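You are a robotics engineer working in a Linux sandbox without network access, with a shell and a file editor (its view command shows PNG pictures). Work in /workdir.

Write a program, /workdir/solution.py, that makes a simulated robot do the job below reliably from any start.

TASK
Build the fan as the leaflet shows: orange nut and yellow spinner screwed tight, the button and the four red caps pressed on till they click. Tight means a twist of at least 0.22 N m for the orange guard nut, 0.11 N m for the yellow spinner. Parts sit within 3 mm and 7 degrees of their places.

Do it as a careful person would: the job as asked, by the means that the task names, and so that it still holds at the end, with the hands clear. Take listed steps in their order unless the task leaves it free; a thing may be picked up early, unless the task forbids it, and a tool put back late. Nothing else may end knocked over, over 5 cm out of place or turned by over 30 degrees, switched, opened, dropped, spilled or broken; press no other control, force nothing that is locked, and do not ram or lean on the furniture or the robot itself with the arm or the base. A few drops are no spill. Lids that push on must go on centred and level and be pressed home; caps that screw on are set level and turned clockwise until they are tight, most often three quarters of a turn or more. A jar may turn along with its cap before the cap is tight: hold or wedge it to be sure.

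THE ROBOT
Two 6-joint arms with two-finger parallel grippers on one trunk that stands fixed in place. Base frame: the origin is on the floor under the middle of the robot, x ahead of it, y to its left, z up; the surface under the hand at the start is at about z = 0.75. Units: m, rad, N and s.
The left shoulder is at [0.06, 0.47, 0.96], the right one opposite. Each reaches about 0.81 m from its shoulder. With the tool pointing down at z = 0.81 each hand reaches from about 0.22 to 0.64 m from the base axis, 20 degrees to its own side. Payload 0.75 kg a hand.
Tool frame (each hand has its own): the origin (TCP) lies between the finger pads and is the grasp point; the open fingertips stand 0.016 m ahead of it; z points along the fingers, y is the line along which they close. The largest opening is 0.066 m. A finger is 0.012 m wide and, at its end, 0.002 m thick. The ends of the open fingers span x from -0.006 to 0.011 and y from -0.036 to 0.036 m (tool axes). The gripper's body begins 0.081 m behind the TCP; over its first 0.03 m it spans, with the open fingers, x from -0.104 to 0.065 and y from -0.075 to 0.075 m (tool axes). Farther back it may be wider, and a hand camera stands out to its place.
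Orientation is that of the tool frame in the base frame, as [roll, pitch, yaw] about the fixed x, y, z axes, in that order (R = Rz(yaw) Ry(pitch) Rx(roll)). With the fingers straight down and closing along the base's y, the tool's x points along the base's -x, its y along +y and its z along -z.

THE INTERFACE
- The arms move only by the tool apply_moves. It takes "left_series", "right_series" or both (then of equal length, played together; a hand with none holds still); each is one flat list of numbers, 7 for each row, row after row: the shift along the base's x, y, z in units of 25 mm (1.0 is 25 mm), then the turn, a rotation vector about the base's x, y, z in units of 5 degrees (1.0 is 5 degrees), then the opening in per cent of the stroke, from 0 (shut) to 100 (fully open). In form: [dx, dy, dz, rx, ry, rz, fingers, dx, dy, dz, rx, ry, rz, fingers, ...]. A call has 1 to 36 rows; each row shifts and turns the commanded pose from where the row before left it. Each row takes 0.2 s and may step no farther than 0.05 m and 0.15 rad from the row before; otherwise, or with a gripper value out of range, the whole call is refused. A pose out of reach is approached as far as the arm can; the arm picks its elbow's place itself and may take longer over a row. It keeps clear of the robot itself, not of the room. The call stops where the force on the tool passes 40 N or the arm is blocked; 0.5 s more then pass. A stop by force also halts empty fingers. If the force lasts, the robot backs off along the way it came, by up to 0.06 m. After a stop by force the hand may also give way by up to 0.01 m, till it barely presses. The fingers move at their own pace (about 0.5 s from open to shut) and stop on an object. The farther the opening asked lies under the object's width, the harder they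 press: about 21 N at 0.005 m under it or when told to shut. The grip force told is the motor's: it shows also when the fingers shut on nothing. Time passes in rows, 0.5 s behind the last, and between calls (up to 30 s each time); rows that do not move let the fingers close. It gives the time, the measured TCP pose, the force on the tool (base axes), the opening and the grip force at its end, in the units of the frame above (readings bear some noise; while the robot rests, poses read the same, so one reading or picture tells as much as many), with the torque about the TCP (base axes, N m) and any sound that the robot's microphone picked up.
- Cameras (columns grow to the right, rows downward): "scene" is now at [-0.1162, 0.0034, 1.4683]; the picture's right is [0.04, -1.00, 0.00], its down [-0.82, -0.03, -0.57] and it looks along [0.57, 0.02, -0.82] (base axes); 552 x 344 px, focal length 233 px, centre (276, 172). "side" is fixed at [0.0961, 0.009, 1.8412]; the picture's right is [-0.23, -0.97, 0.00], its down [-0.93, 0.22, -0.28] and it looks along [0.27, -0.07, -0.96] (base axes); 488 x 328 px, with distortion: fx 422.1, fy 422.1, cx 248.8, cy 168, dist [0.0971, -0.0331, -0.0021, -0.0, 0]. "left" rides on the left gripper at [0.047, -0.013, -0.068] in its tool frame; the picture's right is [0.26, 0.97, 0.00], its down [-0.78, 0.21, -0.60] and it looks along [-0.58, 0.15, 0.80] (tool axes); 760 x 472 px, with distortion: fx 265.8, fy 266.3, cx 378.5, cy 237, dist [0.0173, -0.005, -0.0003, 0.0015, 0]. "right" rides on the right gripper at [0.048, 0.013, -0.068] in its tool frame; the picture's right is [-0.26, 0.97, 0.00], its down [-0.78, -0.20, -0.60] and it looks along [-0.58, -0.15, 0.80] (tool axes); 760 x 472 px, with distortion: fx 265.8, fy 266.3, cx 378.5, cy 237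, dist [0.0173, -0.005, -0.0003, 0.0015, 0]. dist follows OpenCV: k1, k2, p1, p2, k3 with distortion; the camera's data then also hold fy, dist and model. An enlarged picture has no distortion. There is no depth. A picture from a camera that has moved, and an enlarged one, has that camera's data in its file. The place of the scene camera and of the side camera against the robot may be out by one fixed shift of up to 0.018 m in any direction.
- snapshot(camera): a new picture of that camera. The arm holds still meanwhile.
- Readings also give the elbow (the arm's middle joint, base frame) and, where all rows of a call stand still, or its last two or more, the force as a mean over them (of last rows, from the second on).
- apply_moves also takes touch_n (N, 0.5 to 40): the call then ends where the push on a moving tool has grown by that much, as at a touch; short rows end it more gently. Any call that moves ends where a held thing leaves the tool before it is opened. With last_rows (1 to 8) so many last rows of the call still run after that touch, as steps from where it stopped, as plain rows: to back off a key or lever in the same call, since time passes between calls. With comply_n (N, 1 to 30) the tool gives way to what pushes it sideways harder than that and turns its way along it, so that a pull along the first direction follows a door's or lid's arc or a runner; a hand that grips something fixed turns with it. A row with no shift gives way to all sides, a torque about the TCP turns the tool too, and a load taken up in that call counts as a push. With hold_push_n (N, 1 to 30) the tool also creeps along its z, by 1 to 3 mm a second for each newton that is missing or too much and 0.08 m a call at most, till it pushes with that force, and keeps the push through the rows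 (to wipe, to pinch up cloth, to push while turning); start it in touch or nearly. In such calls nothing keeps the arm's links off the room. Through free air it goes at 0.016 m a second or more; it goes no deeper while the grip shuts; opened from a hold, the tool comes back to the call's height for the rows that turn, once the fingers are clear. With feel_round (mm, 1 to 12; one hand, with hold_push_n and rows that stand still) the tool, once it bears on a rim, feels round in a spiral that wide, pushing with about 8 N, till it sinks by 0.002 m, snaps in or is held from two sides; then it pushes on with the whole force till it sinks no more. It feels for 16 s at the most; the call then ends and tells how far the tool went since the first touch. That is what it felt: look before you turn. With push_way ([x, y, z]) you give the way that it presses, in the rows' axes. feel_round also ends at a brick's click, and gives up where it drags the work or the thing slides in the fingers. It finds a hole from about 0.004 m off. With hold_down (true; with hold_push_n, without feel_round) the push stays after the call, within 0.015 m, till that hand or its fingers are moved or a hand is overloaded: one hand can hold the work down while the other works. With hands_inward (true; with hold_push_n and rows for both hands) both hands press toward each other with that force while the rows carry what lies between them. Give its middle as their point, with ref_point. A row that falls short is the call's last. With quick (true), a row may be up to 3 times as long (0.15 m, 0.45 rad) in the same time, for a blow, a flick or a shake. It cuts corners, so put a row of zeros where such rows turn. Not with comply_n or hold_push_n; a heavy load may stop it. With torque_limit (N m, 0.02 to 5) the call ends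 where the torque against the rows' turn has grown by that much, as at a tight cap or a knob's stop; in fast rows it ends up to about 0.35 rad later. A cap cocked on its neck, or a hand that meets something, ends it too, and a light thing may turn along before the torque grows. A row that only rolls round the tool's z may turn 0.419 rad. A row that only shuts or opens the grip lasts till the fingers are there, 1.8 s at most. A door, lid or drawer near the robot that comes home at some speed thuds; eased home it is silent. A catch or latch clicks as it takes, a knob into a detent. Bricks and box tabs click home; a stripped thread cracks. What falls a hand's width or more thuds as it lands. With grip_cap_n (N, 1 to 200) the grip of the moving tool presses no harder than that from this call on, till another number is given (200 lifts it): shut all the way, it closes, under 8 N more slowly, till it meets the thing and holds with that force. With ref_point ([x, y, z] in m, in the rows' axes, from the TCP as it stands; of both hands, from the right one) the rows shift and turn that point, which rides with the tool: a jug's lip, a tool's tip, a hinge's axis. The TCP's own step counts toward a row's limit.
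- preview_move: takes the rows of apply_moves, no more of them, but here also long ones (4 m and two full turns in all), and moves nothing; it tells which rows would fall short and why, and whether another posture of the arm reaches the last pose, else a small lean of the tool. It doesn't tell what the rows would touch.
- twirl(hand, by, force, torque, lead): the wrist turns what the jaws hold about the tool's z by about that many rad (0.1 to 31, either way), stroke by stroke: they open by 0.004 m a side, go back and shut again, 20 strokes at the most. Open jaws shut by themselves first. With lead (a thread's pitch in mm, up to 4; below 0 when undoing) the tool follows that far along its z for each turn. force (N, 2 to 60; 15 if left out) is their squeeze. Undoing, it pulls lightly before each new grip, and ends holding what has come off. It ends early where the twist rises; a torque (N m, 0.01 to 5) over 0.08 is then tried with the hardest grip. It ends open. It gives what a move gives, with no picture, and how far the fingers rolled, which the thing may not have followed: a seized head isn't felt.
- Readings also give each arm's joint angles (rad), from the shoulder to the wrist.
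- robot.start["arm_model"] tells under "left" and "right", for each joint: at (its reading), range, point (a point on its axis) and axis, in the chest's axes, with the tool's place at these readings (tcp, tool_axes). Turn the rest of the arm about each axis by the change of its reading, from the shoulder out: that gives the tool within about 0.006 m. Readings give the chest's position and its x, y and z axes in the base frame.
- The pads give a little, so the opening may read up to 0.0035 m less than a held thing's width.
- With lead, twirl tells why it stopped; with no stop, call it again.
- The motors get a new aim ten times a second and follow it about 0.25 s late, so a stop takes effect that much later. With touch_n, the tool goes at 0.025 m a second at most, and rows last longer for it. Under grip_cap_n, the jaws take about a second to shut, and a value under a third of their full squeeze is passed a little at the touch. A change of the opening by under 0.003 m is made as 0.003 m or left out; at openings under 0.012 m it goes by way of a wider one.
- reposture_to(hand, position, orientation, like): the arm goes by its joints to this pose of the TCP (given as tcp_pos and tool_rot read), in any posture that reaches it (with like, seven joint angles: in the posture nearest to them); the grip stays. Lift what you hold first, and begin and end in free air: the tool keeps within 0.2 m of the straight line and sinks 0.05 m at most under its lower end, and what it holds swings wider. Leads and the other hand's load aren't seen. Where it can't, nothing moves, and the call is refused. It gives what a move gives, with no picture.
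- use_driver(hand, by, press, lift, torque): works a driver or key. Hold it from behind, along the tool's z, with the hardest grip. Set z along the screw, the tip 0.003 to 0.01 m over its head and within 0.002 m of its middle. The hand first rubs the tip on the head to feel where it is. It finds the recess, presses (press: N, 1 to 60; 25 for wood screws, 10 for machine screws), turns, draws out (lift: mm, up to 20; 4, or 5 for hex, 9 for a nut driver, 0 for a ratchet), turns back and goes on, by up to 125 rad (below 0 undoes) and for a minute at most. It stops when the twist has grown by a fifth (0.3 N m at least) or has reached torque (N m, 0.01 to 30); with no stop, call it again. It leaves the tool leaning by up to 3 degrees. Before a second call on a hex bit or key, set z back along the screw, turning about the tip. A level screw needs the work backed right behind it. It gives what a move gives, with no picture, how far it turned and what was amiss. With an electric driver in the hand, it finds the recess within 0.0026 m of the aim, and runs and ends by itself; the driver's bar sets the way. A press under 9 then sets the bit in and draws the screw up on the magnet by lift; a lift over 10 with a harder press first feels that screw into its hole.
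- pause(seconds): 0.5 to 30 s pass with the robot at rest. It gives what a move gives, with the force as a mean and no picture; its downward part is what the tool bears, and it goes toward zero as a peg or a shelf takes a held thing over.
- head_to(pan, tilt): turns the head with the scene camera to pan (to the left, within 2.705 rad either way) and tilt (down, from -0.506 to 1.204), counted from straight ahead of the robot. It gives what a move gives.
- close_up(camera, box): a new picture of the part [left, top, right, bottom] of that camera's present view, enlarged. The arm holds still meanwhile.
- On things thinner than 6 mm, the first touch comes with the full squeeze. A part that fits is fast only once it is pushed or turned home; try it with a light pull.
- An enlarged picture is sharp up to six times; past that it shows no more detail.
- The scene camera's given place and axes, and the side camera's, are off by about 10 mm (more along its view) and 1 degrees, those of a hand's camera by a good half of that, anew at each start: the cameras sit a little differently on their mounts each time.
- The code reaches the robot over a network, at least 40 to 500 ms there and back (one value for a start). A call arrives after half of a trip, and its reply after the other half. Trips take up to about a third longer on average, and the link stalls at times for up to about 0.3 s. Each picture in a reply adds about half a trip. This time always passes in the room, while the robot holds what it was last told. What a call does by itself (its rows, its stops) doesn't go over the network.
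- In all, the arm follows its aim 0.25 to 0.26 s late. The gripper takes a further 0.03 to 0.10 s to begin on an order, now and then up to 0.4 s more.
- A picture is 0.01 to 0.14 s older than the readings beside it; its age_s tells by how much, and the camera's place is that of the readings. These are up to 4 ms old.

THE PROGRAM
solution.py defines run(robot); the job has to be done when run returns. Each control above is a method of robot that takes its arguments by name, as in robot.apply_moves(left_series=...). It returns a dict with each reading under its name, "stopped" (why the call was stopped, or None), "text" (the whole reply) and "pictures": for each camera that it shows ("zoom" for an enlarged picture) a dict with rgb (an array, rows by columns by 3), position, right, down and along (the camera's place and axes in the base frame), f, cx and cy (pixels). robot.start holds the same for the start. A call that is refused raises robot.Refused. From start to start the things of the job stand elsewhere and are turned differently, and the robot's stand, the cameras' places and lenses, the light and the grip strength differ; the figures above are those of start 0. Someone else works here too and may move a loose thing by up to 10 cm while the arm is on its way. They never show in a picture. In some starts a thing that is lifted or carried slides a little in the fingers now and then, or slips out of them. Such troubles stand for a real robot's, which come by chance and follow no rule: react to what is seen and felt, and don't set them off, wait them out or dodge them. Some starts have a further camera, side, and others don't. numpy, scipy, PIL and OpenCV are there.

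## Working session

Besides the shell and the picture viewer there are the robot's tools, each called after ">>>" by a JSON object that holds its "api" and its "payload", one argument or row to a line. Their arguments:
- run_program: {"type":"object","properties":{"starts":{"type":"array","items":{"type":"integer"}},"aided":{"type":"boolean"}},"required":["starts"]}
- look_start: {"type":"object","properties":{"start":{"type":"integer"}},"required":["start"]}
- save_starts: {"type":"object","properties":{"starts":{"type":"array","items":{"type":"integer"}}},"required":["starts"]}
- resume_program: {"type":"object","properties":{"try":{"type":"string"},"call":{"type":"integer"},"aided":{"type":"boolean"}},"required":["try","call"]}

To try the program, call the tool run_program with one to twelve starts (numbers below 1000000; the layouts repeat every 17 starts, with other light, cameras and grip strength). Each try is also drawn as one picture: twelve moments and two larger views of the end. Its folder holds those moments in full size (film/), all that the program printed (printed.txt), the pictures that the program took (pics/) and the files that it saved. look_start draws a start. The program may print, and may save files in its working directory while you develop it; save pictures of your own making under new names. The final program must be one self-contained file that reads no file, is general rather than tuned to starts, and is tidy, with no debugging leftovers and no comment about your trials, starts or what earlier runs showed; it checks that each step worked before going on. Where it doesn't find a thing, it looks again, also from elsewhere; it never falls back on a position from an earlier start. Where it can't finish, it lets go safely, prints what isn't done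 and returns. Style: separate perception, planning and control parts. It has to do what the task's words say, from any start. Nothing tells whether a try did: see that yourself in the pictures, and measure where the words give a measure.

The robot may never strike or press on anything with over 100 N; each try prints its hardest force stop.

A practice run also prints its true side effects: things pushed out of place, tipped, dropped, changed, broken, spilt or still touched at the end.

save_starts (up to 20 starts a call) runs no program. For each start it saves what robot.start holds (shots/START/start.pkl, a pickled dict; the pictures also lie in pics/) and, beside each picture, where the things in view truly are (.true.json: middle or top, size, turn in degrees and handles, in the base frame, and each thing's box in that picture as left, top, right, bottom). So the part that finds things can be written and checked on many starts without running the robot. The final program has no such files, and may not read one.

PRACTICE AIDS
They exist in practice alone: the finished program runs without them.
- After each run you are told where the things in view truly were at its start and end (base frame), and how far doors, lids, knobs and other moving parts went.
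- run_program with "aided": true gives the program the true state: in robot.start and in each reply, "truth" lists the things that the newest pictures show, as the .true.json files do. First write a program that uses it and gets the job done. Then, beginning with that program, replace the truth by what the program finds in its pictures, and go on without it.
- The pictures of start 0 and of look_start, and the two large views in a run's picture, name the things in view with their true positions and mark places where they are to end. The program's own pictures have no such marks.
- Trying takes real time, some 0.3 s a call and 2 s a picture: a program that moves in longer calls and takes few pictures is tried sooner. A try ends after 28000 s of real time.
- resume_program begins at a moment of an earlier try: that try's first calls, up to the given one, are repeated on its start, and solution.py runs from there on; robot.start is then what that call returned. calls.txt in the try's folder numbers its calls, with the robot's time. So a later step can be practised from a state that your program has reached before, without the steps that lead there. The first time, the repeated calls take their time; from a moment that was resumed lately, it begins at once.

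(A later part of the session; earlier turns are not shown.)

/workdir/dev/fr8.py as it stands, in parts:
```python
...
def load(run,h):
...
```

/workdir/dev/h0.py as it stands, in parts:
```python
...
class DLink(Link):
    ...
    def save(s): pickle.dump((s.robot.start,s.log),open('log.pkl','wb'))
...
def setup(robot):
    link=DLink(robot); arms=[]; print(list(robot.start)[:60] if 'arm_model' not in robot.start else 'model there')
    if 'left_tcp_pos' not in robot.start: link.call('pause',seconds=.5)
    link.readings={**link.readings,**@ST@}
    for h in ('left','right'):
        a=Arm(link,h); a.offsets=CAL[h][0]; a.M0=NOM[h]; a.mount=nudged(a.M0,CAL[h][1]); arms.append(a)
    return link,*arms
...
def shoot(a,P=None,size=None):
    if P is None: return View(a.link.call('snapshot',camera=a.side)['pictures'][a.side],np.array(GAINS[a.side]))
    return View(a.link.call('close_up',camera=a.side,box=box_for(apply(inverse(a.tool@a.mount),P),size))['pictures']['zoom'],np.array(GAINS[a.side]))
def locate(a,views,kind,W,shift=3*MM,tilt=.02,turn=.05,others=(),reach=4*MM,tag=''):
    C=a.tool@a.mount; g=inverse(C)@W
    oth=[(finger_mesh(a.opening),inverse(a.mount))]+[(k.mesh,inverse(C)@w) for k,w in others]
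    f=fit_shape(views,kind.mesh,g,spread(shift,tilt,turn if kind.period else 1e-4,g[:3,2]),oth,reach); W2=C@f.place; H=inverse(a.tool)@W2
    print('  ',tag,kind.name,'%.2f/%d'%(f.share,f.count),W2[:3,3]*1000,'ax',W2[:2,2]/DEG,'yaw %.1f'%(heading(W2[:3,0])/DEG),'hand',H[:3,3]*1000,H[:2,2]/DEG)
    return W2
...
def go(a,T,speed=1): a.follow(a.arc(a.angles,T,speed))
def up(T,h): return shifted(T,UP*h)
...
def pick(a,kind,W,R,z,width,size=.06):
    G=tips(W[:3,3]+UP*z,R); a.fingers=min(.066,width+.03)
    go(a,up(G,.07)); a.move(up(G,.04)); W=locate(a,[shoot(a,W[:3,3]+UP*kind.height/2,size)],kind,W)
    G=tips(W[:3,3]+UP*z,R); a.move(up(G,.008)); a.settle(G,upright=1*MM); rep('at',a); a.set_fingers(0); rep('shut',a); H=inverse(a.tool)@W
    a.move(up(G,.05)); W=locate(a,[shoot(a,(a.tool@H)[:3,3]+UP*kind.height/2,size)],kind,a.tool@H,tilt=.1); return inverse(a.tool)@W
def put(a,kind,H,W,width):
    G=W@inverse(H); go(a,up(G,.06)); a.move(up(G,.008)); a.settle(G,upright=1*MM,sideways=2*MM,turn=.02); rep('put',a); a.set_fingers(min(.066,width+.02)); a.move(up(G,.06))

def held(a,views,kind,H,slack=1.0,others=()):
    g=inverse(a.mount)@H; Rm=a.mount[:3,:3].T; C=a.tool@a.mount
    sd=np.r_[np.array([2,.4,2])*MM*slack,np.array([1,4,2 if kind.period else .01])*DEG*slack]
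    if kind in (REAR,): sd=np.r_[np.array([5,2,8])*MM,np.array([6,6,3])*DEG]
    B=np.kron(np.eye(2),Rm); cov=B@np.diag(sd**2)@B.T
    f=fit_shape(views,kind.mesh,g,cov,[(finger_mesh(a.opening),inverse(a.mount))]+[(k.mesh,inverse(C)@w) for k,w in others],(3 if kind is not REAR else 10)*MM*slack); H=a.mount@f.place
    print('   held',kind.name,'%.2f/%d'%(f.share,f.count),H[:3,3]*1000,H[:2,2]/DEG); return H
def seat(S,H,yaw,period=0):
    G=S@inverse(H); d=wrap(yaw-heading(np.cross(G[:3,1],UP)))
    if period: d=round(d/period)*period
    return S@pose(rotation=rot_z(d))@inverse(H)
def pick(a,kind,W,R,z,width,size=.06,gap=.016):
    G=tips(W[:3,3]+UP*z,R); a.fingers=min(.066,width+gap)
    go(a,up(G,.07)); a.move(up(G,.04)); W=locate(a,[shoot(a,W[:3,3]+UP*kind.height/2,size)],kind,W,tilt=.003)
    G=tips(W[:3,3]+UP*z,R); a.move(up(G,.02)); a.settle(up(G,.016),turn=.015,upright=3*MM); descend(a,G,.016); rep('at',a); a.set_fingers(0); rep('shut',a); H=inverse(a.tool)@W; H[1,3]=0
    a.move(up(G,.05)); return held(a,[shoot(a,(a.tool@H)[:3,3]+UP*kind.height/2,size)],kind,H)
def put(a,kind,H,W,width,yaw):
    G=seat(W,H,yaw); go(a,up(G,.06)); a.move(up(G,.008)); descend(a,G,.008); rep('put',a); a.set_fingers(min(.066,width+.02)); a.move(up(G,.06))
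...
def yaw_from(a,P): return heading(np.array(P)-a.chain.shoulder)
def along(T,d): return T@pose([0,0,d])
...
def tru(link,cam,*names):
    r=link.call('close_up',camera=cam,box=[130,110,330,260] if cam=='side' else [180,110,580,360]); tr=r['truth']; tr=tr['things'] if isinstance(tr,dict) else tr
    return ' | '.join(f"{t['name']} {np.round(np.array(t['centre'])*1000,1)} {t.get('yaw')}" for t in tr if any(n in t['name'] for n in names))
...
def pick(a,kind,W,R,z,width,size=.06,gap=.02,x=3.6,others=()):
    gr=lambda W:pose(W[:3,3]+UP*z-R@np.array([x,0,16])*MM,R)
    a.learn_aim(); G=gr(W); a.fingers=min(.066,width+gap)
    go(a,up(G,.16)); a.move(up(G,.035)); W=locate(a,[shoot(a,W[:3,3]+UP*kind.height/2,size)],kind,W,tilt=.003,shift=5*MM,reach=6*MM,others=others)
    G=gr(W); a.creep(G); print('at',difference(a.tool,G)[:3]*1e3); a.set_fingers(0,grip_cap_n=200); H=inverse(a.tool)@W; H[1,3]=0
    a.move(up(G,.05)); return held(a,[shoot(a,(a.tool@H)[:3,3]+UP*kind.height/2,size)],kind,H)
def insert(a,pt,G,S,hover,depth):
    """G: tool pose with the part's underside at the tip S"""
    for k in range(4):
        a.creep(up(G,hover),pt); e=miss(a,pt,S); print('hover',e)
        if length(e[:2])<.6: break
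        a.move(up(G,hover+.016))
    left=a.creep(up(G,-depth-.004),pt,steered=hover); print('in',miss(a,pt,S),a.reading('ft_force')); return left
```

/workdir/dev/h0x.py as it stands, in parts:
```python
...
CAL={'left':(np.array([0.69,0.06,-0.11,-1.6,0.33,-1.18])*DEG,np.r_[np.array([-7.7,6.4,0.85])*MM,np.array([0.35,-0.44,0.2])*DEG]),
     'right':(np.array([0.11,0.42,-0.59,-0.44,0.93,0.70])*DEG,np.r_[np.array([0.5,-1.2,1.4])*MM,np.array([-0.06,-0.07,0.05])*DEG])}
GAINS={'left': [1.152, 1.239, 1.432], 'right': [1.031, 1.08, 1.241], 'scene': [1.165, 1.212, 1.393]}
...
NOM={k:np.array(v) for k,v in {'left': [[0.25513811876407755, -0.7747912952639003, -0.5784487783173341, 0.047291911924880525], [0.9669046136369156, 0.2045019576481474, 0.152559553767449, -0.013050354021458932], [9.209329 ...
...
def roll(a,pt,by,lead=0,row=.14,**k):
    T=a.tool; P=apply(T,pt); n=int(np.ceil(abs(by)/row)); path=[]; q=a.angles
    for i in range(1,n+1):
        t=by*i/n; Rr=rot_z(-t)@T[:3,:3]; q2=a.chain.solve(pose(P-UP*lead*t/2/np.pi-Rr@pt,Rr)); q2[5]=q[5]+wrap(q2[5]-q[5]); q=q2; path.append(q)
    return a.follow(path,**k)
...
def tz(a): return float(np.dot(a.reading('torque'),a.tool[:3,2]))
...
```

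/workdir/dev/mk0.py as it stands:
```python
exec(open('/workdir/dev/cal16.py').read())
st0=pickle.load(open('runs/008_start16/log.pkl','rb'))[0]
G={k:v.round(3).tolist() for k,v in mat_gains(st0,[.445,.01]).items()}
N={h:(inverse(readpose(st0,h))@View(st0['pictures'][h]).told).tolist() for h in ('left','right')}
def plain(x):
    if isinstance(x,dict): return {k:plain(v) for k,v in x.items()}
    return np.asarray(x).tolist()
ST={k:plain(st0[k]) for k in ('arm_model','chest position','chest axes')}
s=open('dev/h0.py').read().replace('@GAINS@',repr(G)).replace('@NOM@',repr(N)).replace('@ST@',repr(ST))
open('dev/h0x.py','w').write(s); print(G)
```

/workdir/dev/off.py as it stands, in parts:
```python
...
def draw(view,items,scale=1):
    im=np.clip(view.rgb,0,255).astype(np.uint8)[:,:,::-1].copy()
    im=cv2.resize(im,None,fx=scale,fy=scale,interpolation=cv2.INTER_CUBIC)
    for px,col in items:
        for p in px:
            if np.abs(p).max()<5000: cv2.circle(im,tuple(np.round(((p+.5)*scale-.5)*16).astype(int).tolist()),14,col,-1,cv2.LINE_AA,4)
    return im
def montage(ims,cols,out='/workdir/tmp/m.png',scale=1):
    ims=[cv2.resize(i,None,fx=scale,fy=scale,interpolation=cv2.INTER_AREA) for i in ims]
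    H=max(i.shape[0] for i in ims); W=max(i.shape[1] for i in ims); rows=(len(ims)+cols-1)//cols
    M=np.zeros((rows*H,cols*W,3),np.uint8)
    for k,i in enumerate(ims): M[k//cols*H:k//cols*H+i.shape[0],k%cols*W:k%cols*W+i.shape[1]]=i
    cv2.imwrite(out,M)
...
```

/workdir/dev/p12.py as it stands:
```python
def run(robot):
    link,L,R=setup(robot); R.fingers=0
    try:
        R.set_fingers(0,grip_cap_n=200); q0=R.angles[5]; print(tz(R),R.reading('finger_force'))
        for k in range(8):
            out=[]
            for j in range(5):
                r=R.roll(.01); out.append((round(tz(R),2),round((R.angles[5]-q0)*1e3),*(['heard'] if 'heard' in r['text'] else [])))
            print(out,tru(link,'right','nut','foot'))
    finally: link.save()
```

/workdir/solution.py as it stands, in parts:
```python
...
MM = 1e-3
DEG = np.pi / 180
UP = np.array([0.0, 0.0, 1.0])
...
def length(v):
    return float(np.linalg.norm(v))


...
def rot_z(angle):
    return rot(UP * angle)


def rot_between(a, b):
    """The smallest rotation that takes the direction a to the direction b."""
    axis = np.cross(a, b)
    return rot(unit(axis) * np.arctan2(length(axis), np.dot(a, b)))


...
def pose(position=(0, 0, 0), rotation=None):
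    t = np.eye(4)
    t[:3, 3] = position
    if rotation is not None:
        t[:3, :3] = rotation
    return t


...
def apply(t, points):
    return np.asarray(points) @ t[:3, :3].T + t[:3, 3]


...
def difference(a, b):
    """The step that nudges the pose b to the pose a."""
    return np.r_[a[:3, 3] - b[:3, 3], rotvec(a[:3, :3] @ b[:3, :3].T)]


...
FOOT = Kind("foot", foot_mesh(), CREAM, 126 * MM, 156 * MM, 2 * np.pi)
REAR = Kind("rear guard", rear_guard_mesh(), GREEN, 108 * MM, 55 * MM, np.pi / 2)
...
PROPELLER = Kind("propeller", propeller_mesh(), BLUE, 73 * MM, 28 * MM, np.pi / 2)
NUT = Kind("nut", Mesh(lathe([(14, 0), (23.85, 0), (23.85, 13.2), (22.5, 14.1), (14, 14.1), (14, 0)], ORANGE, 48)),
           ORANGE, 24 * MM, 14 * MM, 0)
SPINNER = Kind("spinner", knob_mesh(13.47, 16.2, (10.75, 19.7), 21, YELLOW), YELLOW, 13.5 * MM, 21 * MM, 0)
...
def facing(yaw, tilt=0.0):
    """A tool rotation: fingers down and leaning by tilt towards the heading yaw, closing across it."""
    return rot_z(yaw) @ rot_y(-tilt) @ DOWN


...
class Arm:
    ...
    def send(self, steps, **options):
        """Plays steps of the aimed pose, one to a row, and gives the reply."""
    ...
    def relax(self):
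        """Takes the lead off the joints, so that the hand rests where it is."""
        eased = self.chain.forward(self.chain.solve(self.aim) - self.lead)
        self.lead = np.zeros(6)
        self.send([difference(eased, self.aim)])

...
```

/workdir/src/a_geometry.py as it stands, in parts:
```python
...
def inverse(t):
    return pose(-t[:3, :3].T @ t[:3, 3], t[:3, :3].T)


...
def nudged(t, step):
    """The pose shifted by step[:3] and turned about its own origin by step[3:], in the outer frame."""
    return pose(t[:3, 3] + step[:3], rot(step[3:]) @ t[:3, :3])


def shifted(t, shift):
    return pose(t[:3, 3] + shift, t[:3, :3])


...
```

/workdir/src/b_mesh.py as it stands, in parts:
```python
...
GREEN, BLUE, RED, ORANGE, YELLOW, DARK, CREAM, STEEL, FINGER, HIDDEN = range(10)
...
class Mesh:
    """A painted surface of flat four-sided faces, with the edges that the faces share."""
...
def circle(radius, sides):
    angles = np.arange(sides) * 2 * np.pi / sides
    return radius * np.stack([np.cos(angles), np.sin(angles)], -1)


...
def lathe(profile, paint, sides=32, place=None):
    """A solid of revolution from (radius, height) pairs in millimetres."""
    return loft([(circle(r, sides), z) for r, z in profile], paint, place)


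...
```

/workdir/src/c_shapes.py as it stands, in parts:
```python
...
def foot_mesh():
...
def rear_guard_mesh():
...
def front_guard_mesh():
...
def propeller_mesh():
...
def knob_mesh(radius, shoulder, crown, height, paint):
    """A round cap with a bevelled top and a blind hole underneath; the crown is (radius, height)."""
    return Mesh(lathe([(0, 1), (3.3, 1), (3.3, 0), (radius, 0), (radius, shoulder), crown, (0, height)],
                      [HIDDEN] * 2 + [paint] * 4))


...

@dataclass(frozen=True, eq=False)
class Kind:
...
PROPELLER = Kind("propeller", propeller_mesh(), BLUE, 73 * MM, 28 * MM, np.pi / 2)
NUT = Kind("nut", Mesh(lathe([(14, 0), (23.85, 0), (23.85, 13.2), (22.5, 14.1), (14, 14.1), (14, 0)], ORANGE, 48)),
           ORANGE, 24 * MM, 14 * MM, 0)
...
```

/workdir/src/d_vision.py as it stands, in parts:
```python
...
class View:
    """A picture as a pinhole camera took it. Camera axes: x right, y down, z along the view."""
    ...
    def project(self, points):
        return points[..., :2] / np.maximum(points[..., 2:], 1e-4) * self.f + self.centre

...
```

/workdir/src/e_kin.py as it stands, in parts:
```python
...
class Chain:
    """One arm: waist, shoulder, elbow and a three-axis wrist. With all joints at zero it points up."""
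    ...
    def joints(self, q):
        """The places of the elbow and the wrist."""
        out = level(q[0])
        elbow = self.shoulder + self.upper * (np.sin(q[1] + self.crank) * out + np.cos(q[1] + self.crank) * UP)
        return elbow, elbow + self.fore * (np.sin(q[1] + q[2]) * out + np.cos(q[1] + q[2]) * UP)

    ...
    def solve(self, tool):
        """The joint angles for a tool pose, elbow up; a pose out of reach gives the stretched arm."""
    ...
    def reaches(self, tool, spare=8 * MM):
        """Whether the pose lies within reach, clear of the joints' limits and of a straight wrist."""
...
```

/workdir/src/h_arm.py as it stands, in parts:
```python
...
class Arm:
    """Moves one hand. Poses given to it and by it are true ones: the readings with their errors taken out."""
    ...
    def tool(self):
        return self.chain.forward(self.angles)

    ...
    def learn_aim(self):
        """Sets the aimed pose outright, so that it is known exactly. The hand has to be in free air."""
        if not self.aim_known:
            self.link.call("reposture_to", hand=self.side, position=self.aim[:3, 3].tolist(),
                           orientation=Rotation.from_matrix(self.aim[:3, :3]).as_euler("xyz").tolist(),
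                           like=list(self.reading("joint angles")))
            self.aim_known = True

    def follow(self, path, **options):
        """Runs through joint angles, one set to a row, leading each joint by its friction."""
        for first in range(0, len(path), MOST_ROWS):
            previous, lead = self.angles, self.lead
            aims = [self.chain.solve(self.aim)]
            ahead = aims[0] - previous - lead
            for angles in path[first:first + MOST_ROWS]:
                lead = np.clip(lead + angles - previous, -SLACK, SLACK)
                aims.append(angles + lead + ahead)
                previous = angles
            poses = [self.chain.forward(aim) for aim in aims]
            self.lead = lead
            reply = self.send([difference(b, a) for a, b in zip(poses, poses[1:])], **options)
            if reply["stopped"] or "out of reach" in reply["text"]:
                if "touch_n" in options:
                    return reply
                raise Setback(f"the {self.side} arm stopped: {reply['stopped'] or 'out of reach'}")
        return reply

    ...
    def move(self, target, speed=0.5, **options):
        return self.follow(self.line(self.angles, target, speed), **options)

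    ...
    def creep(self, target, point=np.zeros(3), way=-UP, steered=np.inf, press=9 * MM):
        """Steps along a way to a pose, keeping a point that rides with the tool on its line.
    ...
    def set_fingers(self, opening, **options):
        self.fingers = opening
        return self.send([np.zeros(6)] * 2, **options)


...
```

```bash
cd /workdir; tail -1 runs/039_start16/calls.txt; sed -i 's/lead = np.clip(lead + angles - previous, -SLACK, SLACK)/lead = np.clip(lead + 4 * (angles - previous), -SLACK, SLACK)/' src/h_arm.py; sed -i 's/        a.move(up(G,hover+.016))/        a.move(up(G,hover+.02)); a.move(up(G,hover+.011))/' dev/h0.py; python dev/mk0.py >/dev/null; cat > dev/p14.py <<'E'
def run(robot):
    link,L,R=setup(robot); L.fingers=0
    try:
        L.set_fingers(.05); L.move(up(L.tool,.06)); L.learn_aim(); go(L,pose([.3,.25,1.0],facing(-.8,.3)))
        F=pose([.404,-.034,.757],rot_z(167*DEG)); B=F@pose([0,0,.095]); N=F@pose([0,0,.098]); P=F@pose([0,0,.117],rot_z(0))
        W=pose([.35,-.153,.757]); H=pick(R,SPINNER,W,facing(2.2),.006,.027,.06,x=.5); R.move(up(R.tool,.14)); pt=H[:3,3]
        y=yaw_from(R,F[:3,3]); S=F@pose([0,0,.156]); G=seat(S,H,y+2.5); go(R,up(G,.028),.7); R.creep(up(G,.012),pt)
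        v=[shoot(R),shoot(R,S[:3,3],.08)]; H=held(R,v[1:],SPINNER,H,.5); pt=H[:3,3]; Sp=R.tool@H
        P=locate(R,v,PROPELLER,P,others=[(SPINNER,Sp)],tilt=.005,turn=.2)
        B=locate(R,v,REAR,B,others=[(PROPELLER,P),(SPINNER,Sp),(NUT,N),(FOOT,F)],tilt=.005,shift=5*MM); S=pose(apply(P,[0,0,.039])); G=seat(S,H,y+2.5)
        insert(R,pt,G,S,.005,.011); shoot(R,S[:3,3],.08); print(R.angles,tru(link,'right','prop','foot','spinner'))
    finally: link.save()
E
cat src/* dev/h0x.py dev/p14.py > solution.py
```

```text
447 629.7 s close_up
```

>>> {"api": "resume_program", "payload": {
  "try": "runs/039_start16",
  "call": 447,
  "aided": true
}}

```text
start 16: the program crashed; ended at 648 s after 7 calls; force stops 1, the hardest at 68 N; side effects: none; picture: runs/040_start16/film.png
truly, at the start (base frame, m): fan foot with motor middle [0.456, 0.011, 0.835], turned -90.0 degrees; rear guard middle [0.5, 0.31, 0.785], turned -90.0 degrees; blue propeller middle [0.37, 0.165, 0.771], turned -90.0 degrees; front guard middle [0.539, -0.327, 0.785], turned -7.0 degrees; black push button middle [0.328, -0.014, 0.766], turned 74.0 degrees; orange guard nut middle [0.607, -0.137, 0.763], turned 80.0 degrees; yellow spinner middle [0.35, -0.153, 0.768], turned 159.0 degrees; red guard cap middle [0.313, 0.028, 0.766], turned 91.0 degrees; red guard cap middle [0.387, -0.426, 0.759], turned 113.0 degrees; red guard cap middle [0.376, -0.272, 0.766], turned -94.0 degrees; red guard cap middle [0.306, -0.22, 0.766], turned -36.0 degrees; fan parts board middle [0.445, 0.01, 0.754], turned -90.0 degrees; desk fan leaflet middle [0.753, -0.025, 0.883], turned -90.0 degrees
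truly, at the end (base frame, m): fan foot with motor middle [0.375, -0.027, 0.835], turned -101.0 degrees; rear guard middle [0.404, -0.034, 0.88], turned -102.0 degrees; blue propeller middle [0.405, -0.034, 0.888], turned -101.0 degrees; front guard middle [0.539, -0.327, 0.785], turned -7.0 degrees; black push button middle [0.306, -0.014, 0.788], turned 126.0 degrees; orange guard nut middle [0.404, -0.034, 0.862], turned 75.0 degrees; yellow spinner middle [0.35, -0.153, 0.768], turned 159.0 degrees; red guard cap middle [0.328, -0.331, 0.766], turned 62.0 degrees; red guard cap middle [0.387, -0.426, 0.759], turned 113.0 degrees; red guard cap middle [0.376, -0.272, 0.766], turned -94.0 degrees; red guard cap middle [0.306, -0.22, 0.766], turned -36.0 degrees; fan parts board middle [0.445, 0.01, 0.754], turned -90.0 degrees; desk fan leaflet middle [0.753, -0.025, 0.883], turned -90.0 degrees
model there
Traceback (most recent call last):
  File "solution.py", line 863, in run
    W=pose([.35,-.153,.757]); H=pick(R,SPINNER,W,facing(2.2),.006,.027,.06,x=.5); R.move(up(R.tool,.14)); pt=H[:3,3]
                                ~~~~^^^^^^^^^^^^^^^^^^^^^^^^^^^^^^^^^^^^^^^^^^^^
  File "solution.py", line 848, in pick
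    go(a,up(G,.16)); a.move(up(G,.035)); W=locate(a,[shoot(a,W[:3,3]+UP*kind.height/2,size)],kind,W,tilt=.003,shift=5*MM,reach=6*MM,others=others)
                     ~~~~~~^^^^^^^^^^^^
  File "solution.py", line 681, in move
    return self.follow(self.line(self.angles, target, speed), **options)
           ~~~~~~~~~~~^^^^^^^^^^^^^^^^^^^^^^^^^^^^^^^^^^^^^^^^^^^^^^^^^^
  File "solution.py", line 647, in follow
    raise Setback(f"the {self.side} arm stopped: {reply['stopped'] or 'out of reach'}")
<run_path>.Setback: the right arm stopped: stopped in row 9 (right hand): the force on the tool passed its limit at 68 N (the readings are from after the stop); the commanded pose is now the measured one
```

```bash
cd /workdir; ls runs/040_start16/film | tail -3; python -c "
from PIL import Image
im=Image.open('runs/040_start16/film.png'); print(im.size); w,h=im.size; im.crop((0,int(h*.52),w,h)).save('tmp/m.png')"
```

```text
09_640s.png
10_648s.png
11_648s.png
(1280, 1000)
```

View /workdir/tmp/m.png

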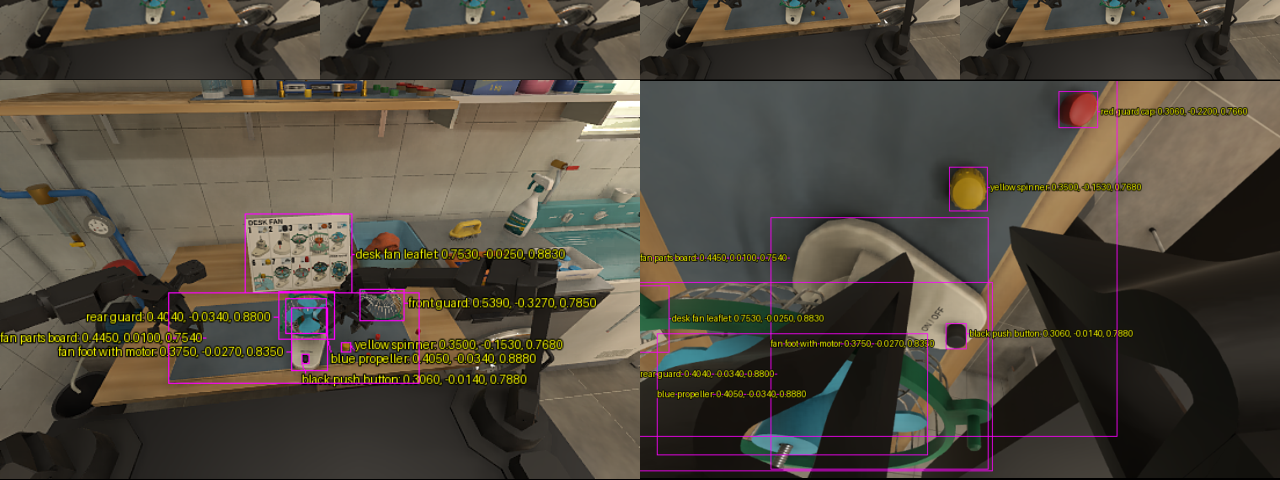

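```bash
cd /workdir; cat dev/off.py | head -40; python - <<'E'
exec(open('/workdir/dev/off.py').read())
exec(open('/workdir/dev/h0x.py').read())
st,log=pickle.load(open('runs/039_start16/log.pkl','rb'))
st,log=pickle.load(open('runs/022_start16/log.pkl','rb'))
ims=[]
for n,k,r in log:
    if n=='snapshot': print(k, r['pictures'][k['camera']]['position'])
E
```

```text
import sys,pickle,glob,json,os,time
for f in sorted(glob.glob('/workdir/src/[a-z]_*.py')):
    exec(compile(open(f).read(),f,'exec'))
np.set_printoptions(precision=3,suppress=True,linewidth=200)
def draw(view,items,scale=1):
    im=np.clip(view.rgb,0,255).astype(np.uint8)[:,:,::-1].copy()
    im=cv2.resize(im,None,fx=scale,fy=scale,interpolation=cv2.INTER_CUBIC)
    for px,col in items:
        for p in px:
            if np.abs(p).max()<5000: cv2.circle(im,tuple(np.round(((p+.5)*scale-.5)*16).astype(int).tolist()),14,col,-1,cv2.LINE_AA,4)
    return im
def montage(ims,cols,out='/workdir/tmp/m.png',scale=1):
    ims=[cv2.resize(i,None,fx=scale,fy=scale,interpolation=cv2.INTER_AREA) for i in ims]
    H=max(i.shape[0] for i in ims); W=max(i.shape[1] for i in ims); rows=(len(ims)+cols-1)//cols
    M=np.zeros((rows*H,cols*W,3),np.uint8)
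    for k,i in enumerate(ims): M[k//cols*H:k//cols*H+i.shape[0],k%cols*W:k%cols*W+i.shape[1]]=i
    cv2.imwrite(out,M)
def load_views(run,gains):
    st,log=pickle.load(open(run+'/log.pkl','rb')); out=[]; last=st; 
    for n,k,r in log:
        if n=='snapshot': out.append(dict(cam=k['camera'],read=last,views=[View(r['pictures'][k['camera']],gains[k['camera']])]))
        elif n=='close_up' and out: out[-1]['views'].append(View(r['pictures']['zoom'],gains[k['camera']]))
        else: last=r
    return st,out
def mat_gains(st,B):
    G={}
    for c in ('left','right','scene'):
        v=View(st['pictures'][c]); g=np.mgrid[-.13:.13:30j,-.37:.37:70j].reshape(2,-1).T
        px=v.project(apply(inverse(v.told),np.c_[g+B[:2],np.full(len(g),.757)])); px=px[v.inside(px)]
        col=v.colours(px[None])[0]; col=col[col.mean(1)>55]; G[c]=MAT_COLOUR/np.median(col,0)
    return G
{'camera': 'left'} [0.5 0.4 0.9]
{'camera': 'left'} [0.5 0.4 0.9]
{'camera': 'left'} [0.4 0.  1. ]
{'camera': 'right'} [ 0.2 -0.3  1. ]
{'camera': 'left'} [0.4 0.  1. ]
{'camera': 'right'} [ 0.2 -0.3  1. ]
{'camera': 'left'} [0.4 0.  1. ]
{'camera': 'right'} [ 0.2 -0.3  1. ]
{'camera': 'left'} [0.4 0.  1. ]
```

```bash
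cd /workdir; python - <<'E'
s=open('src/c_shapes.py').read()
a=s.index('@dataclass(frozen=True, eq=False)'); b=s.index('NUT = Kind')
s=s[:a]+'''def cloud_of(*meshes, spacing=4 * MM):
    """Points spread over the surfaces of meshes."""
    points = []
    for quad in (mesh.points[face] for mesh in meshes for face in mesh.faces):
        sides = np.linalg.norm(quad - np.roll(quad, 1, 0), axis=1)
        u, v = (np.linspace(0, 1, int(span / spacing) + 2)[:, None] for span in (sides[1::2].max(), sides[::2].max()))
        near, far = quad[0] + u * (quad[1] - quad[0]), quad[3] + u * (quad[2] - quad[3])
        points.append((near + v[:, None] * (far - near)).reshape(-1, 3))
    points = np.vstack(points)
    return points[np.unique(np.floor(points / spacing), axis=0, return_index=True)[1]]


class Kind:
    """One kind of part. The cage is the profile of a guard's wires, which are too thin to be fitted."""

    def __init__(self, name, mesh, paint, period=0.0, cage=None):
        self.name, self.mesh, self.paint = name, mesh, paint
        self.period = period        # the turn about its axis after which it looks the same; 0 for round parts
        self.radius = np.linalg.norm(mesh.points[:, :2], axis=1).max()
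        self.height = mesh.points[:, 2].max()
        self.cloud = cloud_of(mesh, *([Mesh(lathe(cage, HIDDEN))] if cage else []))


FOOT = Kind("foot", foot_mesh(), CREAM, 2 * np.pi)
REAR = Kind("rear guard", rear_guard_mesh(), GREEN, np.pi / 2, [(37, 2), (62, 4), (76, 11), (84, 22), (86, 34)])
FRONT = Kind("front guard", front_guard_mesh(), GREEN, np.pi / 2, [(86, 6), (84, 18), (76, 30), (60, 39), (20, 43)])
PROPELLER = Kind("propeller", propeller_mesh(), BLUE, np.pi / 2)
NUT = Kind("nut", Mesh(lathe([(14, 0), (23.85, 0), (23.85, 13.2), (22.5, 14.1), (14, 14.1), (14, 0)], ORANGE, 48)),
           ORANGE)
SPINNER = Kind("spinner", knob_mesh(13.47, 16.2, (10.75, 19.7), 21, YELLOW), YELLOW)
BUTTON = Kind("button", knob_mesh(10.95, 14.7, (10.2, 16.5), 17, DARK), DARK)
CAP = Kind("cap", knob_mesh(7.98, 15.85, (7.25, 17.45), 18, RED), RED)

'''
open('src/c_shapes.py','w').write(s)
E
cat > tmp/cage.py <<'E'
exec(open('/workdir/dev/off.py').read())
exec(open('/workdir/dev/h0x.py').read())
print([len(k.cloud) for k in (FOOT,REAR,FRONT,PROPELLER,NUT,CAP)])
def look(run,kind,W,cam,idx,prof,out):
    st,log=pickle.load(open(run+'/log.pkl','rb')); last=st; c=0
    for n,k,r in log:
        if 'left_tcp_pos' in r: last=r
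        if n in('snapshot','close_up') and k['camera']==cam:
            if c==idx: break
            c+=1
    class Lk: readings={**last,**pickle.load(open('shots/16/start.pkl','rb')),**last}
    a=Arm(Lk,cam); a.offsets=CAL[cam][0]; a.mount=nudged(NOM[cam],CAL[cam][1])
    v=View(list(r['pictures'].values())[0],np.array(GAINS[cam])); W=locate(a,[v],kind,W,shift=.01,reach=.008)
    items=[(v.project(apply(inverse(a.tool@a.mount)@W,np.c_[circle(r_,90),np.full(90,z)]*MM)),(0,0,255)) for r_,z in prof]
    px=items[0][0]; im=draw(v,items,2); allp=np.vstack([i[0] for i in items])*2; lo=np.maximum(allp.min(0)-40,0).astype(int); hi=(allp.max(0)+40).astype(int)
    im=im[lo[1]:hi[1],lo[0]:hi[0]][::-1,::-1]; return cv2.resize(im,None,fx=620/im.shape[1],fy=620/im.shape[1])
a=look('runs/022_start16',REAR,pose([.411,-.031,.851],rot_z(4*DEG)),'right',5,[(62,4),(76,11),(84,22)],0)
b=look('runs/022_start16',FRONT,pose([.539,-.327,.757],rot_z(-7*DEG)),'right',4,[(84,18),(76,30),(60,39)],0)
montage([a,b],2)
E
python tmp/cage.py
```

```text
[5226, 3146, 2831, 1257, 296, 68]
    rear guard 0.54/131 [411.5 -30.8 852. ] ax [-0.4  0.2] yaw 4.4 hand [-167.8   23.6  226.5] [-23.5   0.6]
    front guard 0.66/237 [ 540.4 -327.   759.3] ax [-0.4  0.1] yaw -7.3 hand [  32.8 -245.8  237.3] [-23.4   0.5]
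```

View /workdir/tmp/m.png

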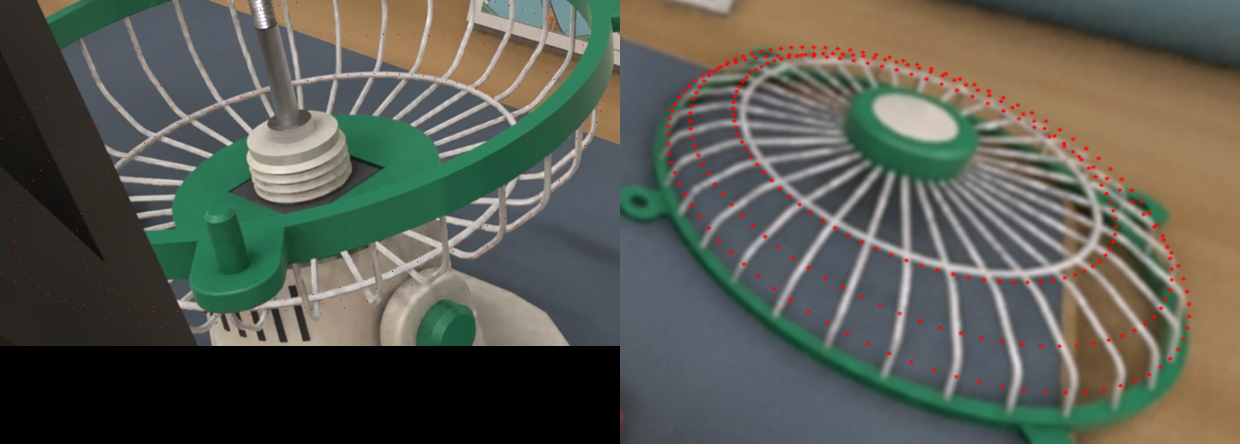

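```bash
cd /workdir; cat > src/g_room.py <<'E'
# ======================================================================================
# Planning: room for the hand
# ======================================================================================

TIP = 16 * MM               # how far the fingertips stand ahead of the tool's origin
FOREARM_RADIUS = 45 * MM


def hand_boxes(opening):
    """Boxes around the hand as (low corner, high corner), in the tool frame with y folded to its size."""
    y = opening / MM / 2
    return MM * np.array([[(-4, y, 6), (10, y + 6, 16)],
                          [(-9, y, -6), (13, y + 12, 6)],
                          [(-16, y, -24), (17, y + 20, -6)],
                          [(-21, y, -38), (24, y + 46, -24)],
                          [(-24, 0, -81), (26, max(75, y + 52), -38)],
                          [(26, 0, -90), (72, 36, -52)],
                          [(-104, 0, -200), (65, 75, -81)]])


def room(chain, tool, opening, cloud, floor):
    """The least distance from the hand and the forearm to a cloud of points and to the floor's height."""
    boxes = hand_boxes(opening)
    corners = np.array(list(itertools.product(*boxes[2:].T))).reshape(-1, 3) if False else None
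    return corners
E
cat > src/g_room.py <<'E'
# ======================================================================================
# Planning: room for the hand
# ======================================================================================

TIP = 16 * MM               # how far the fingertips stand ahead of the tool's origin
FOREARM_RADIUS = 45 * MM
AMPLE = 30 * MM             # more room than this is of no further use


def hand_boxes(opening):
    """The low and high corners of boxes around the hand, in the tool frame with y folded to its size."""
    y = opening / MM / 2
    return MM * np.array([[(-4, y, 6), (10, y + 6, 16)],
                          [(-9, y, -6), (13, y + 12, 6)],
                          [(-16, y, -24), (17, y + 20, -6)],
                          [(-21, y, -38), (24, y + 46, -24)],
                          [(-24, 0, -81), (26, max(75, y + 52), -38)],
                          [(26, 0, -90), (72, 36, -52)],
                          [(-104, 0, -200), (65, 75, -81)]]).transpose(1, 0, 2)


def room(chain, tool, opening, cloud):
    """The least distance from the hand and the forearm to a cloud of points."""
    elbow, wrist = chain.joints(chain.solve(tool))
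    high = cloud[cloud[:, 2] > min(elbow[2], wrist[2]) - FOREARM_RADIUS - AMPLE] - elbow
    bone = wrist - elbow
    aside = high - np.outer(np.clip(high @ bone / (bone @ bone), 0, 1), bone)
    least = np.linalg.norm(aside, axis=1).min(initial=np.inf) - FOREARM_RADIUS
    points = apply(inverse(tool), cloud)
    points[:, 1] = np.abs(points[:, 1])
    lows, highs = hand_boxes(opening)
    points = points[((points > lows.min(0) - AMPLE) & (points < highs.max(0) + AMPLE)).all(1), None]
    outside = np.maximum(np.maximum(lows - points, points - highs), 0)
    return min(AMPLE, least, np.sqrt((outside ** 2).sum(-1).min(initial=np.inf)))

E
cat > tmp/r.py <<'E'
exec(open('/workdir/dev/off.py').read())
st=pickle.load(open('shots/16/start.pkl','rb')); R=Chain(st,'right')
F=pose([.404,-.034,.757],rot_z(167*DEG)); cloud=np.vstack([apply(F,FOOT.cloud),apply(F@pose([0,0,.095]),REAR.cloud)])
for t in (0,15,25,35):
    out=[]
    for y in range(-180,180,15):
        Rr=facing(y*DEG,t*DEG); G=pose(np.array([.35,-.153,.763])-Rr@np.array([3.6,0,16])*MM,Rr)
        r=min(room(R,shifted(G,-Rr[:,2]*h),.042,cloud) for h in (0,.03,.06))
        if r>0: out.append((y,round(r*1e3),R.reaches(G),R.solve(G)[3:5].round(1).tolist()))
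    print(t,out)
E
python tmp/r.py
```

```text
0 []
15 []
25 []
35 [(60, 7, False, [2.2, 0.2]), (75, 13, False, [1.6, 0.4]), (90, 7, True, [1.3, 0.5])]
```

```bash
cd /workdir; python - <<'E'
s=open('dev/h0.py').read()
s=s.replace("go(a,up(G,.16)); a.move(up(G,.035)); W=locate(a,[shoot(a,W[:3,3]+UP*kind.height/2,size)],kind,W,tilt=.003,shift=5*MM","go(a,along(G,-.16)); a.move(along(G,-.035)); W=locate(a,[shoot(a,W[:3,3]+UP*kind.height/2,size)],kind,W,tilt=.003,shift=5*MM")
s=s.replace("G=gr(W); a.creep(G); print('at'","G=gr(W); a.creep(G,way=R[:,2]); print('at'")
s=s.replace("a.move(up(G,.05)); return held(a,[shoot(a,(a.tool@H)[:3,3]+UP*kind.height/2,size)],kind,H)\ndef insert","a.move(along(G,-.05)); return held(a,[shoot(a,(a.tool@H)[:3,3]+UP*kind.height/2,size)],kind,H)\ndef insert")
s+='''def put(a,H,W,width,yaw):
    G=seat(W,H,yaw); go(a,up(G,.05)); a.move(up(G,.012)); a.creep(up(G,-.001),H[:3,3]); a.set_fingers(min(.066,width+.02)); a.move(along(G,-.06))
'''
open('dev/h0.py','w').write(s)
s=open('dev/p14.py').read()
s=s.replace("W=pose([.35,-.153,.757]); H=pick(R,SPINNER,W,facing(2.2),.006,.027,.06,x=.5); R.move(up(R.tool,.14))","W=pose([.35,-.153,.757]); H=pick(R,SPINNER,W,facing(85*DEG,35*DEG),.008,.027,.06,gap=.014); W=pose([.43,-.22,.757]); put(R,H,W,.027,85*DEG); R.move(up(R.tool,.1))\n        H=pick(R,SPINNER,W,facing(2.8),.006,.027,.06,x=.5); R.move(up(R.tool,.14))")
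open('dev/p14.py','w').write(s)
E
python dev/mk0.py >/dev/null; cat src/* dev/h0x.py dev/p14.py > solution.py
```

```text
(no output)
```

>>> {"api": "resume_program", "payload": {
  "try": "runs/039_start16",
  "call": 447,
  "aided": true
}}

```text
start 16: the program ran to its end; ended at 747 s after 84 calls; force stops 0; side effects: fan spinner is still touched; picture: runs/041_start16/film.png
truly, at the start (base frame, m): fan foot with motor middle [0.456, 0.011, 0.835], turned -90.0 degrees; rear guard middle [0.5, 0.31, 0.785], turned -90.0 degrees; blue propeller middle [0.37, 0.165, 0.771], turned -90.0 degrees; front guard middle [0.539, -0.327, 0.785], turned -7.0 degrees; black push button middle [0.328, -0.014, 0.766], turned 74.0 degrees; orange guard nut middle [0.607, -0.137, 0.763], turned 80.0 degrees; yellow spinner middle [0.35, -0.153, 0.768], turned 159.0 degrees; red guard cap middle [0.313, 0.028, 0.766], turned 91.0 degrees; red guard cap middle [0.387, -0.426, 0.759], turned 113.0 degrees; red guard cap middle [0.376, -0.272, 0.766], turned -94.0 degrees; red guard cap middle [0.306, -0.22, 0.766], turned -36.0 degrees; fan parts board middle [0.445, 0.01, 0.754], turned -90.0 degrees; desk fan leaflet middle [0.753, -0.025, 0.883], turned -90.0 degrees
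truly, at the end (base frame, m): fan foot with motor middle [0.376, -0.026, 0.835], turned -102.0 degrees; rear guard middle [0.405, -0.033, 0.88], turned -103.0 degrees; blue propeller middle [0.405, -0.033, 0.888], turned -102.0 degrees; front guard middle [0.539, -0.327, 0.785], turned -7.0 degrees; black push button middle [0.306, -0.013, 0.788], turned 126.0 degrees; orange guard nut middle [0.404, -0.033, 0.862], turned 75.0 degrees; yellow spinner middle [0.404, -0.033, 0.919], turned -164.0 degrees; red guard cap middle [0.328, -0.331, 0.766], turned 62.0 degrees; red guard cap middle [0.387, -0.426, 0.759], turned 113.0 degrees; red guard cap middle [0.376, -0.272, 0.766], turned -94.0 degrees; red guard cap middle [0.306, -0.22, 0.766], turned -36.0 degrees; fan parts board middle [0.445, 0.01, 0.754], turned -90.0 degrees; desk fan leaflet middle [0.753, -0.025, 0.883], turned -90.0 degrees
truly, parts that move: clothes peg jaw turns from 0 (shut) to 18 (open) degrees: -0 at the start, -0 to -0 on the way, -0 at the end
model there
    spinner 0.95/367 [ 349.7 -154.   756. ] ax [-0.1  0.1] yaw 0.0 hand [ 7.6  0.4 58.3] [-32.8   0.4]
at [ 0.5 -0.6  0.1]
   held spinner 0.94/239 [ 7.2 -0.1 22.9] [-33.5   0.2]
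    spinner 0.54/198 [ 430.7 -219.9  754.1] ax [ 0. -0.] yaw 0.0 hand [-0.6  2.4 61.3] [ 0.1 -0.2]
at [-0.1  0.3 -0.4]
   held spinner 0.70/176 [ 1.7  0.2 18.7] [-0.3 -1.6]
   held spinner 0.70/156 [ 1.6  0.1 18.9] [-0.7 -1.8]
    propeller 0.88/473 [404.  -33.8 872.2] ax [-0.1  0.2] yaw 166.5 hand [ 2.9  2.2 71.8] [-0.9 -1.8]
    rear guard 0.98/352 [403.8 -34.  850. ] ax [-0.1  0.3] yaw 167.5 hand [ 3.  3. 94.] [-0.8 -1.8]
hover [-0.9  0.2  5.6]
hover [ 0.5 -0.4  5.8]
hover [-0.6  0.4  3.3]
hover [-1.   0.6  3.1]
in [-0.2  0.6 -6.3] [7.9, 8.7, 9.2]
[ 0.9  0.8  0.9  0.   1.5 -2.5] fan foot with motor [376. -26. 835.] -102.0 | blue propeller [405. -33. 888.] -102.0 | yellow spinner [404. -33. 919.] -164.0
```

```bash
cd /workdir; tail -1 runs/041_start16/calls.txt; cat > dev/p15.py <<'E'
def run(robot):
    link,L,R=setup(robot); R.fingers=0
    try:
        R.send([np.r_[0,0,8*MM,0,0,0]]); R.set_fingers(.045); R.move(up(R.tool,.005)); R.learn_aim()
        N=pose([.404,-.0338,.906]); G=None; top=.8722+.028
        for stroke in range(10):
            if G is None or length(difference(G,R.tool)[:2])>2*MM or abs(G[2,3]-R.tool[2,3])>2.5*MM:
                N=locate(R,[shoot(R,N[:3,3],.08)],SPINNER,N,tilt=.003)
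                G=pose([*N[:2,3],top+.0065+.016],rot_between(R.tool[:3,2],-UP)@R.tool[:3,:3]); R.move(up(G,.03)); R.move(up(G,.012)); R.creep(G); R.relax()
            R.set_fingers(0,grip_cap_n=5); print('grip',R.tool[:3,3]*1e3,R.tool[:2,2]/DEG); out=[]
            for k in range(4):
                R.roll(1.3); out.append(round(tz(R),2))
                if out[-1]<-.2: break
            print('roll',len(link.log),R.tool[:3,3]*1e3,R.tool[:2,2]/DEG,out,tru(link,'right','spinner','foot','prop'))
            if out[-1]<-.2: return
            R.set_fingers(.045); R.roll(-5.2)
    finally: link.save()
E
cat src/* dev/h0x.py dev/p15.py > solution.py
```

```text
531 746.4 s close_up
```

>>> {"api": "resume_program", "payload": {
  "try": "runs/041_start16",
  "call": 531,
  "aided": true
}}

```text
start 16: the program ran to its end; ended at 937 s after 126 calls; force stops 0; side effects: fan spinner is still touched; picture: runs/042_start16/film.png
truly, at the start (base frame, m): fan foot with motor middle [0.456, 0.011, 0.835], turned -90.0 degrees; rear guard middle [0.5, 0.31, 0.785], turned -90.0 degrees; blue propeller middle [0.37, 0.165, 0.771], turned -90.0 degrees; front guard middle [0.539, -0.327, 0.785], turned -7.0 degrees; black push button middle [0.328, -0.014, 0.766], turned 74.0 degrees; orange guard nut middle [0.607, -0.137, 0.763], turned 80.0 degrees; yellow spinner middle [0.35, -0.153, 0.768], turned 159.0 degrees; red guard cap middle [0.313, 0.028, 0.766], turned 91.0 degrees; red guard cap middle [0.387, -0.426, 0.759], turned 113.0 degrees; red guard cap middle [0.376, -0.272, 0.766], turned -94.0 degrees; red guard cap middle [0.306, -0.22, 0.766], turned -36.0 degrees; fan parts board middle [0.445, 0.01, 0.754], turned -90.0 degrees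; desk fan leaflet middle [0.753, -0.025, 0.883], turned -90.0 degrees
truly, at the end (base frame, m): fan foot with motor middle [0.374, -0.036, 0.836], turned -110.0 degrees; rear guard middle [0.402, -0.047, 0.88], turned -111.0 degrees; blue propeller middle [0.401, -0.047, 0.889], turned -110.0 degrees; front guard middle [0.539, -0.327, 0.785], turned -7.0 degrees; black push button middle [0.307, -0.013, 0.788], turned 118.0 degrees; orange guard nut middle [0.401, -0.047, 0.863], turned 67.0 degrees; yellow spinner middle [0.401, -0.047, 0.914], turned 171.0 degrees; red guard cap middle [0.328, -0.331, 0.766], turned 62.0 degrees; red guard cap middle [0.387, -0.426, 0.759], turned 113.0 degrees; red guard cap middle [0.376, -0.272, 0.766], turned -94.0 degrees; red guard cap middle [0.306, -0.22, 0.766], turned -36.0 degrees; fan parts board middle [0.445, 0.01, 0.754], turned -90.0 degrees; desk fan leaflet middle [0.753, -0.025, 0.883], turned -90.0 degrees
truly, parts that move: clothes peg jaw turns from 0 (shut) to 18 (open) degrees: -0 at the start, -0 to -0 on the way, -0 at the end
.48/132 [402.9 -33.5 904.3] ax [ 0. -0.] yaw 0.0 hand [ 1.4  0.5 32.7] [ 0.1 -2.1]
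grip [402.  -33.8 923.2] [-0.1  0.2]
roll 17 [403.2 -37.6 923.2] [-0.3 -0.3] [-0.13, -0.11, -0.14, -0.11] fan foot with motor [376. -28. 836.] -104.0 | blue propeller [405. -36. 889.] -104.0 | yellow spinner [404. -36. 918.] -102.0
grip [402.5 -36.8 923.1] [-0.3 -0.2]
roll 25 [402.8 -36.9 923.2] [-0.2 -0.3] [-0.14, -0.1, -0.13, -0.13] fan foot with motor [375. -28. 836.] -105.0 | blue propeller [404. -37. 889.] -105.0 | yellow spinner [404. -36. 918.] -37.0
    spinner 0.51/156 [402.5 -38.4 903.6] ax [-0. -0.] yaw 0.0 hand [-0.5  2.2 19.2] [-0.2  0. ]
grip [401.5 -38.8 918.5] [0.1 0.5]
roll 42 [402.1 -41.7 918.9] [-0.2  0.1] [-0.1, -0.13, -0.15, -0.13] fan foot with motor [375. -32. 836.] -107.0 | blue propeller [403. -41. 889.] -107.0 | yellow spinner [403. -41. 917.] 25.0
    spinner 0.52/138 [401.5 -42.8 903.2] ax [-0. -0.] yaw 0.0 hand [-1.1  1.7 17.1] [-0.  -0.3]
grip [400.1 -42.9 921.9] [-0.1 -0.4]
roll 58 [401.2 -46.2 920.1] [-0.3 -0.9] [-0.12, -0.14, -0.13, -0.11] fan foot with motor [375. -35. 836.] -109.0 | blue propeller [402. -45. 889.] -109.0 | yellow spinner [402. -44. 917.] 98.0
    spinner 0.52/153 [400.1 -46.6 901.7] ax [-0.  -0.1] yaw -0.0 hand [-0.1  1.7 16.8] [-0.6  0.7]
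grip [399.5 -48.1 924.2] [ 0.3 -0. ]
roll 74 [400.2 -49.3 923.7] [ 0.3 -0.1] [-0.1, -0.1, -0.15, -0.1] fan foot with motor [374. -37. 836.] -109.0 | blue propeller [401. -48. 889.] -109.0 | yellow spinner [401. -48. 915.] 161.0
    spinner 0.45/134 [401.3 -46.9 902.5] ax [-0.1 -0.1] yaw -0.0 hand [ 1.3 -1.9 22.5] [0.2 0.2]
grip [401.5 -47.9 920.8] [ 0.1 -0.2]
roll 90 [400.9 -47.4 919.7] [-0.1 -0. ] [-0.12, -0.11, -0.12, -0.09] fan foot with motor [374. -36. 836.] -109.0 | blue propeller [401. -48. 889.] -109.0 | yellow spinner [402. -47. 915.] -129.0
    spinner 0.34/101 [400.2 -47.1 900.9] ax [-0.1 -0.1] yaw -0.0 hand [-0.9 -0.9 18.4] [-0.2  0.2]
grip [400.7 -47.2 926.5] [0.7 0.3]
roll 111 [400.8 -47.5 926.5] [0.6 0.3] [-0.12, -0.1, -0.09, -0.12] fan foot with motor [374. -36. 835.] -109.0 | blue propeller [401. -47. 888.] -109.0 | yellow spinner [402. -47. 914.] -66.0
    spinner 0.44/126 [401.2 -47.1 900.7] ax [-0.1 -0.1] yaw -0.0 hand [-0.1  1.3 26. ] [ 0.6 -0.5]
grip [400.2 -47.9 920.8] [-0.1 -0. ]
roll 125 [395.3 -44.1 920.8] [-0.5  0.2] [-0.09, -0.19, -0.23] fan foot with motor [374. -36. 836.] -110.0 | blue propeller [401. -47. 889.] -110.0 | yellow spinner [401. -47. 914.] 171.0
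```

```bash
cd /workdir; tail -1 runs/042_start16/calls.txt; sed -i "s/'nut','foot'/'spinner','foot','prop'/; s/for k in range(8)/for k in range(7)/; s/R.roll(.01)/R.roll(.015)/" dev/p12.py; cat src/* dev/h0x.py dev/p12.py > solution.py
```

```text
657 936.6 s close_up
```

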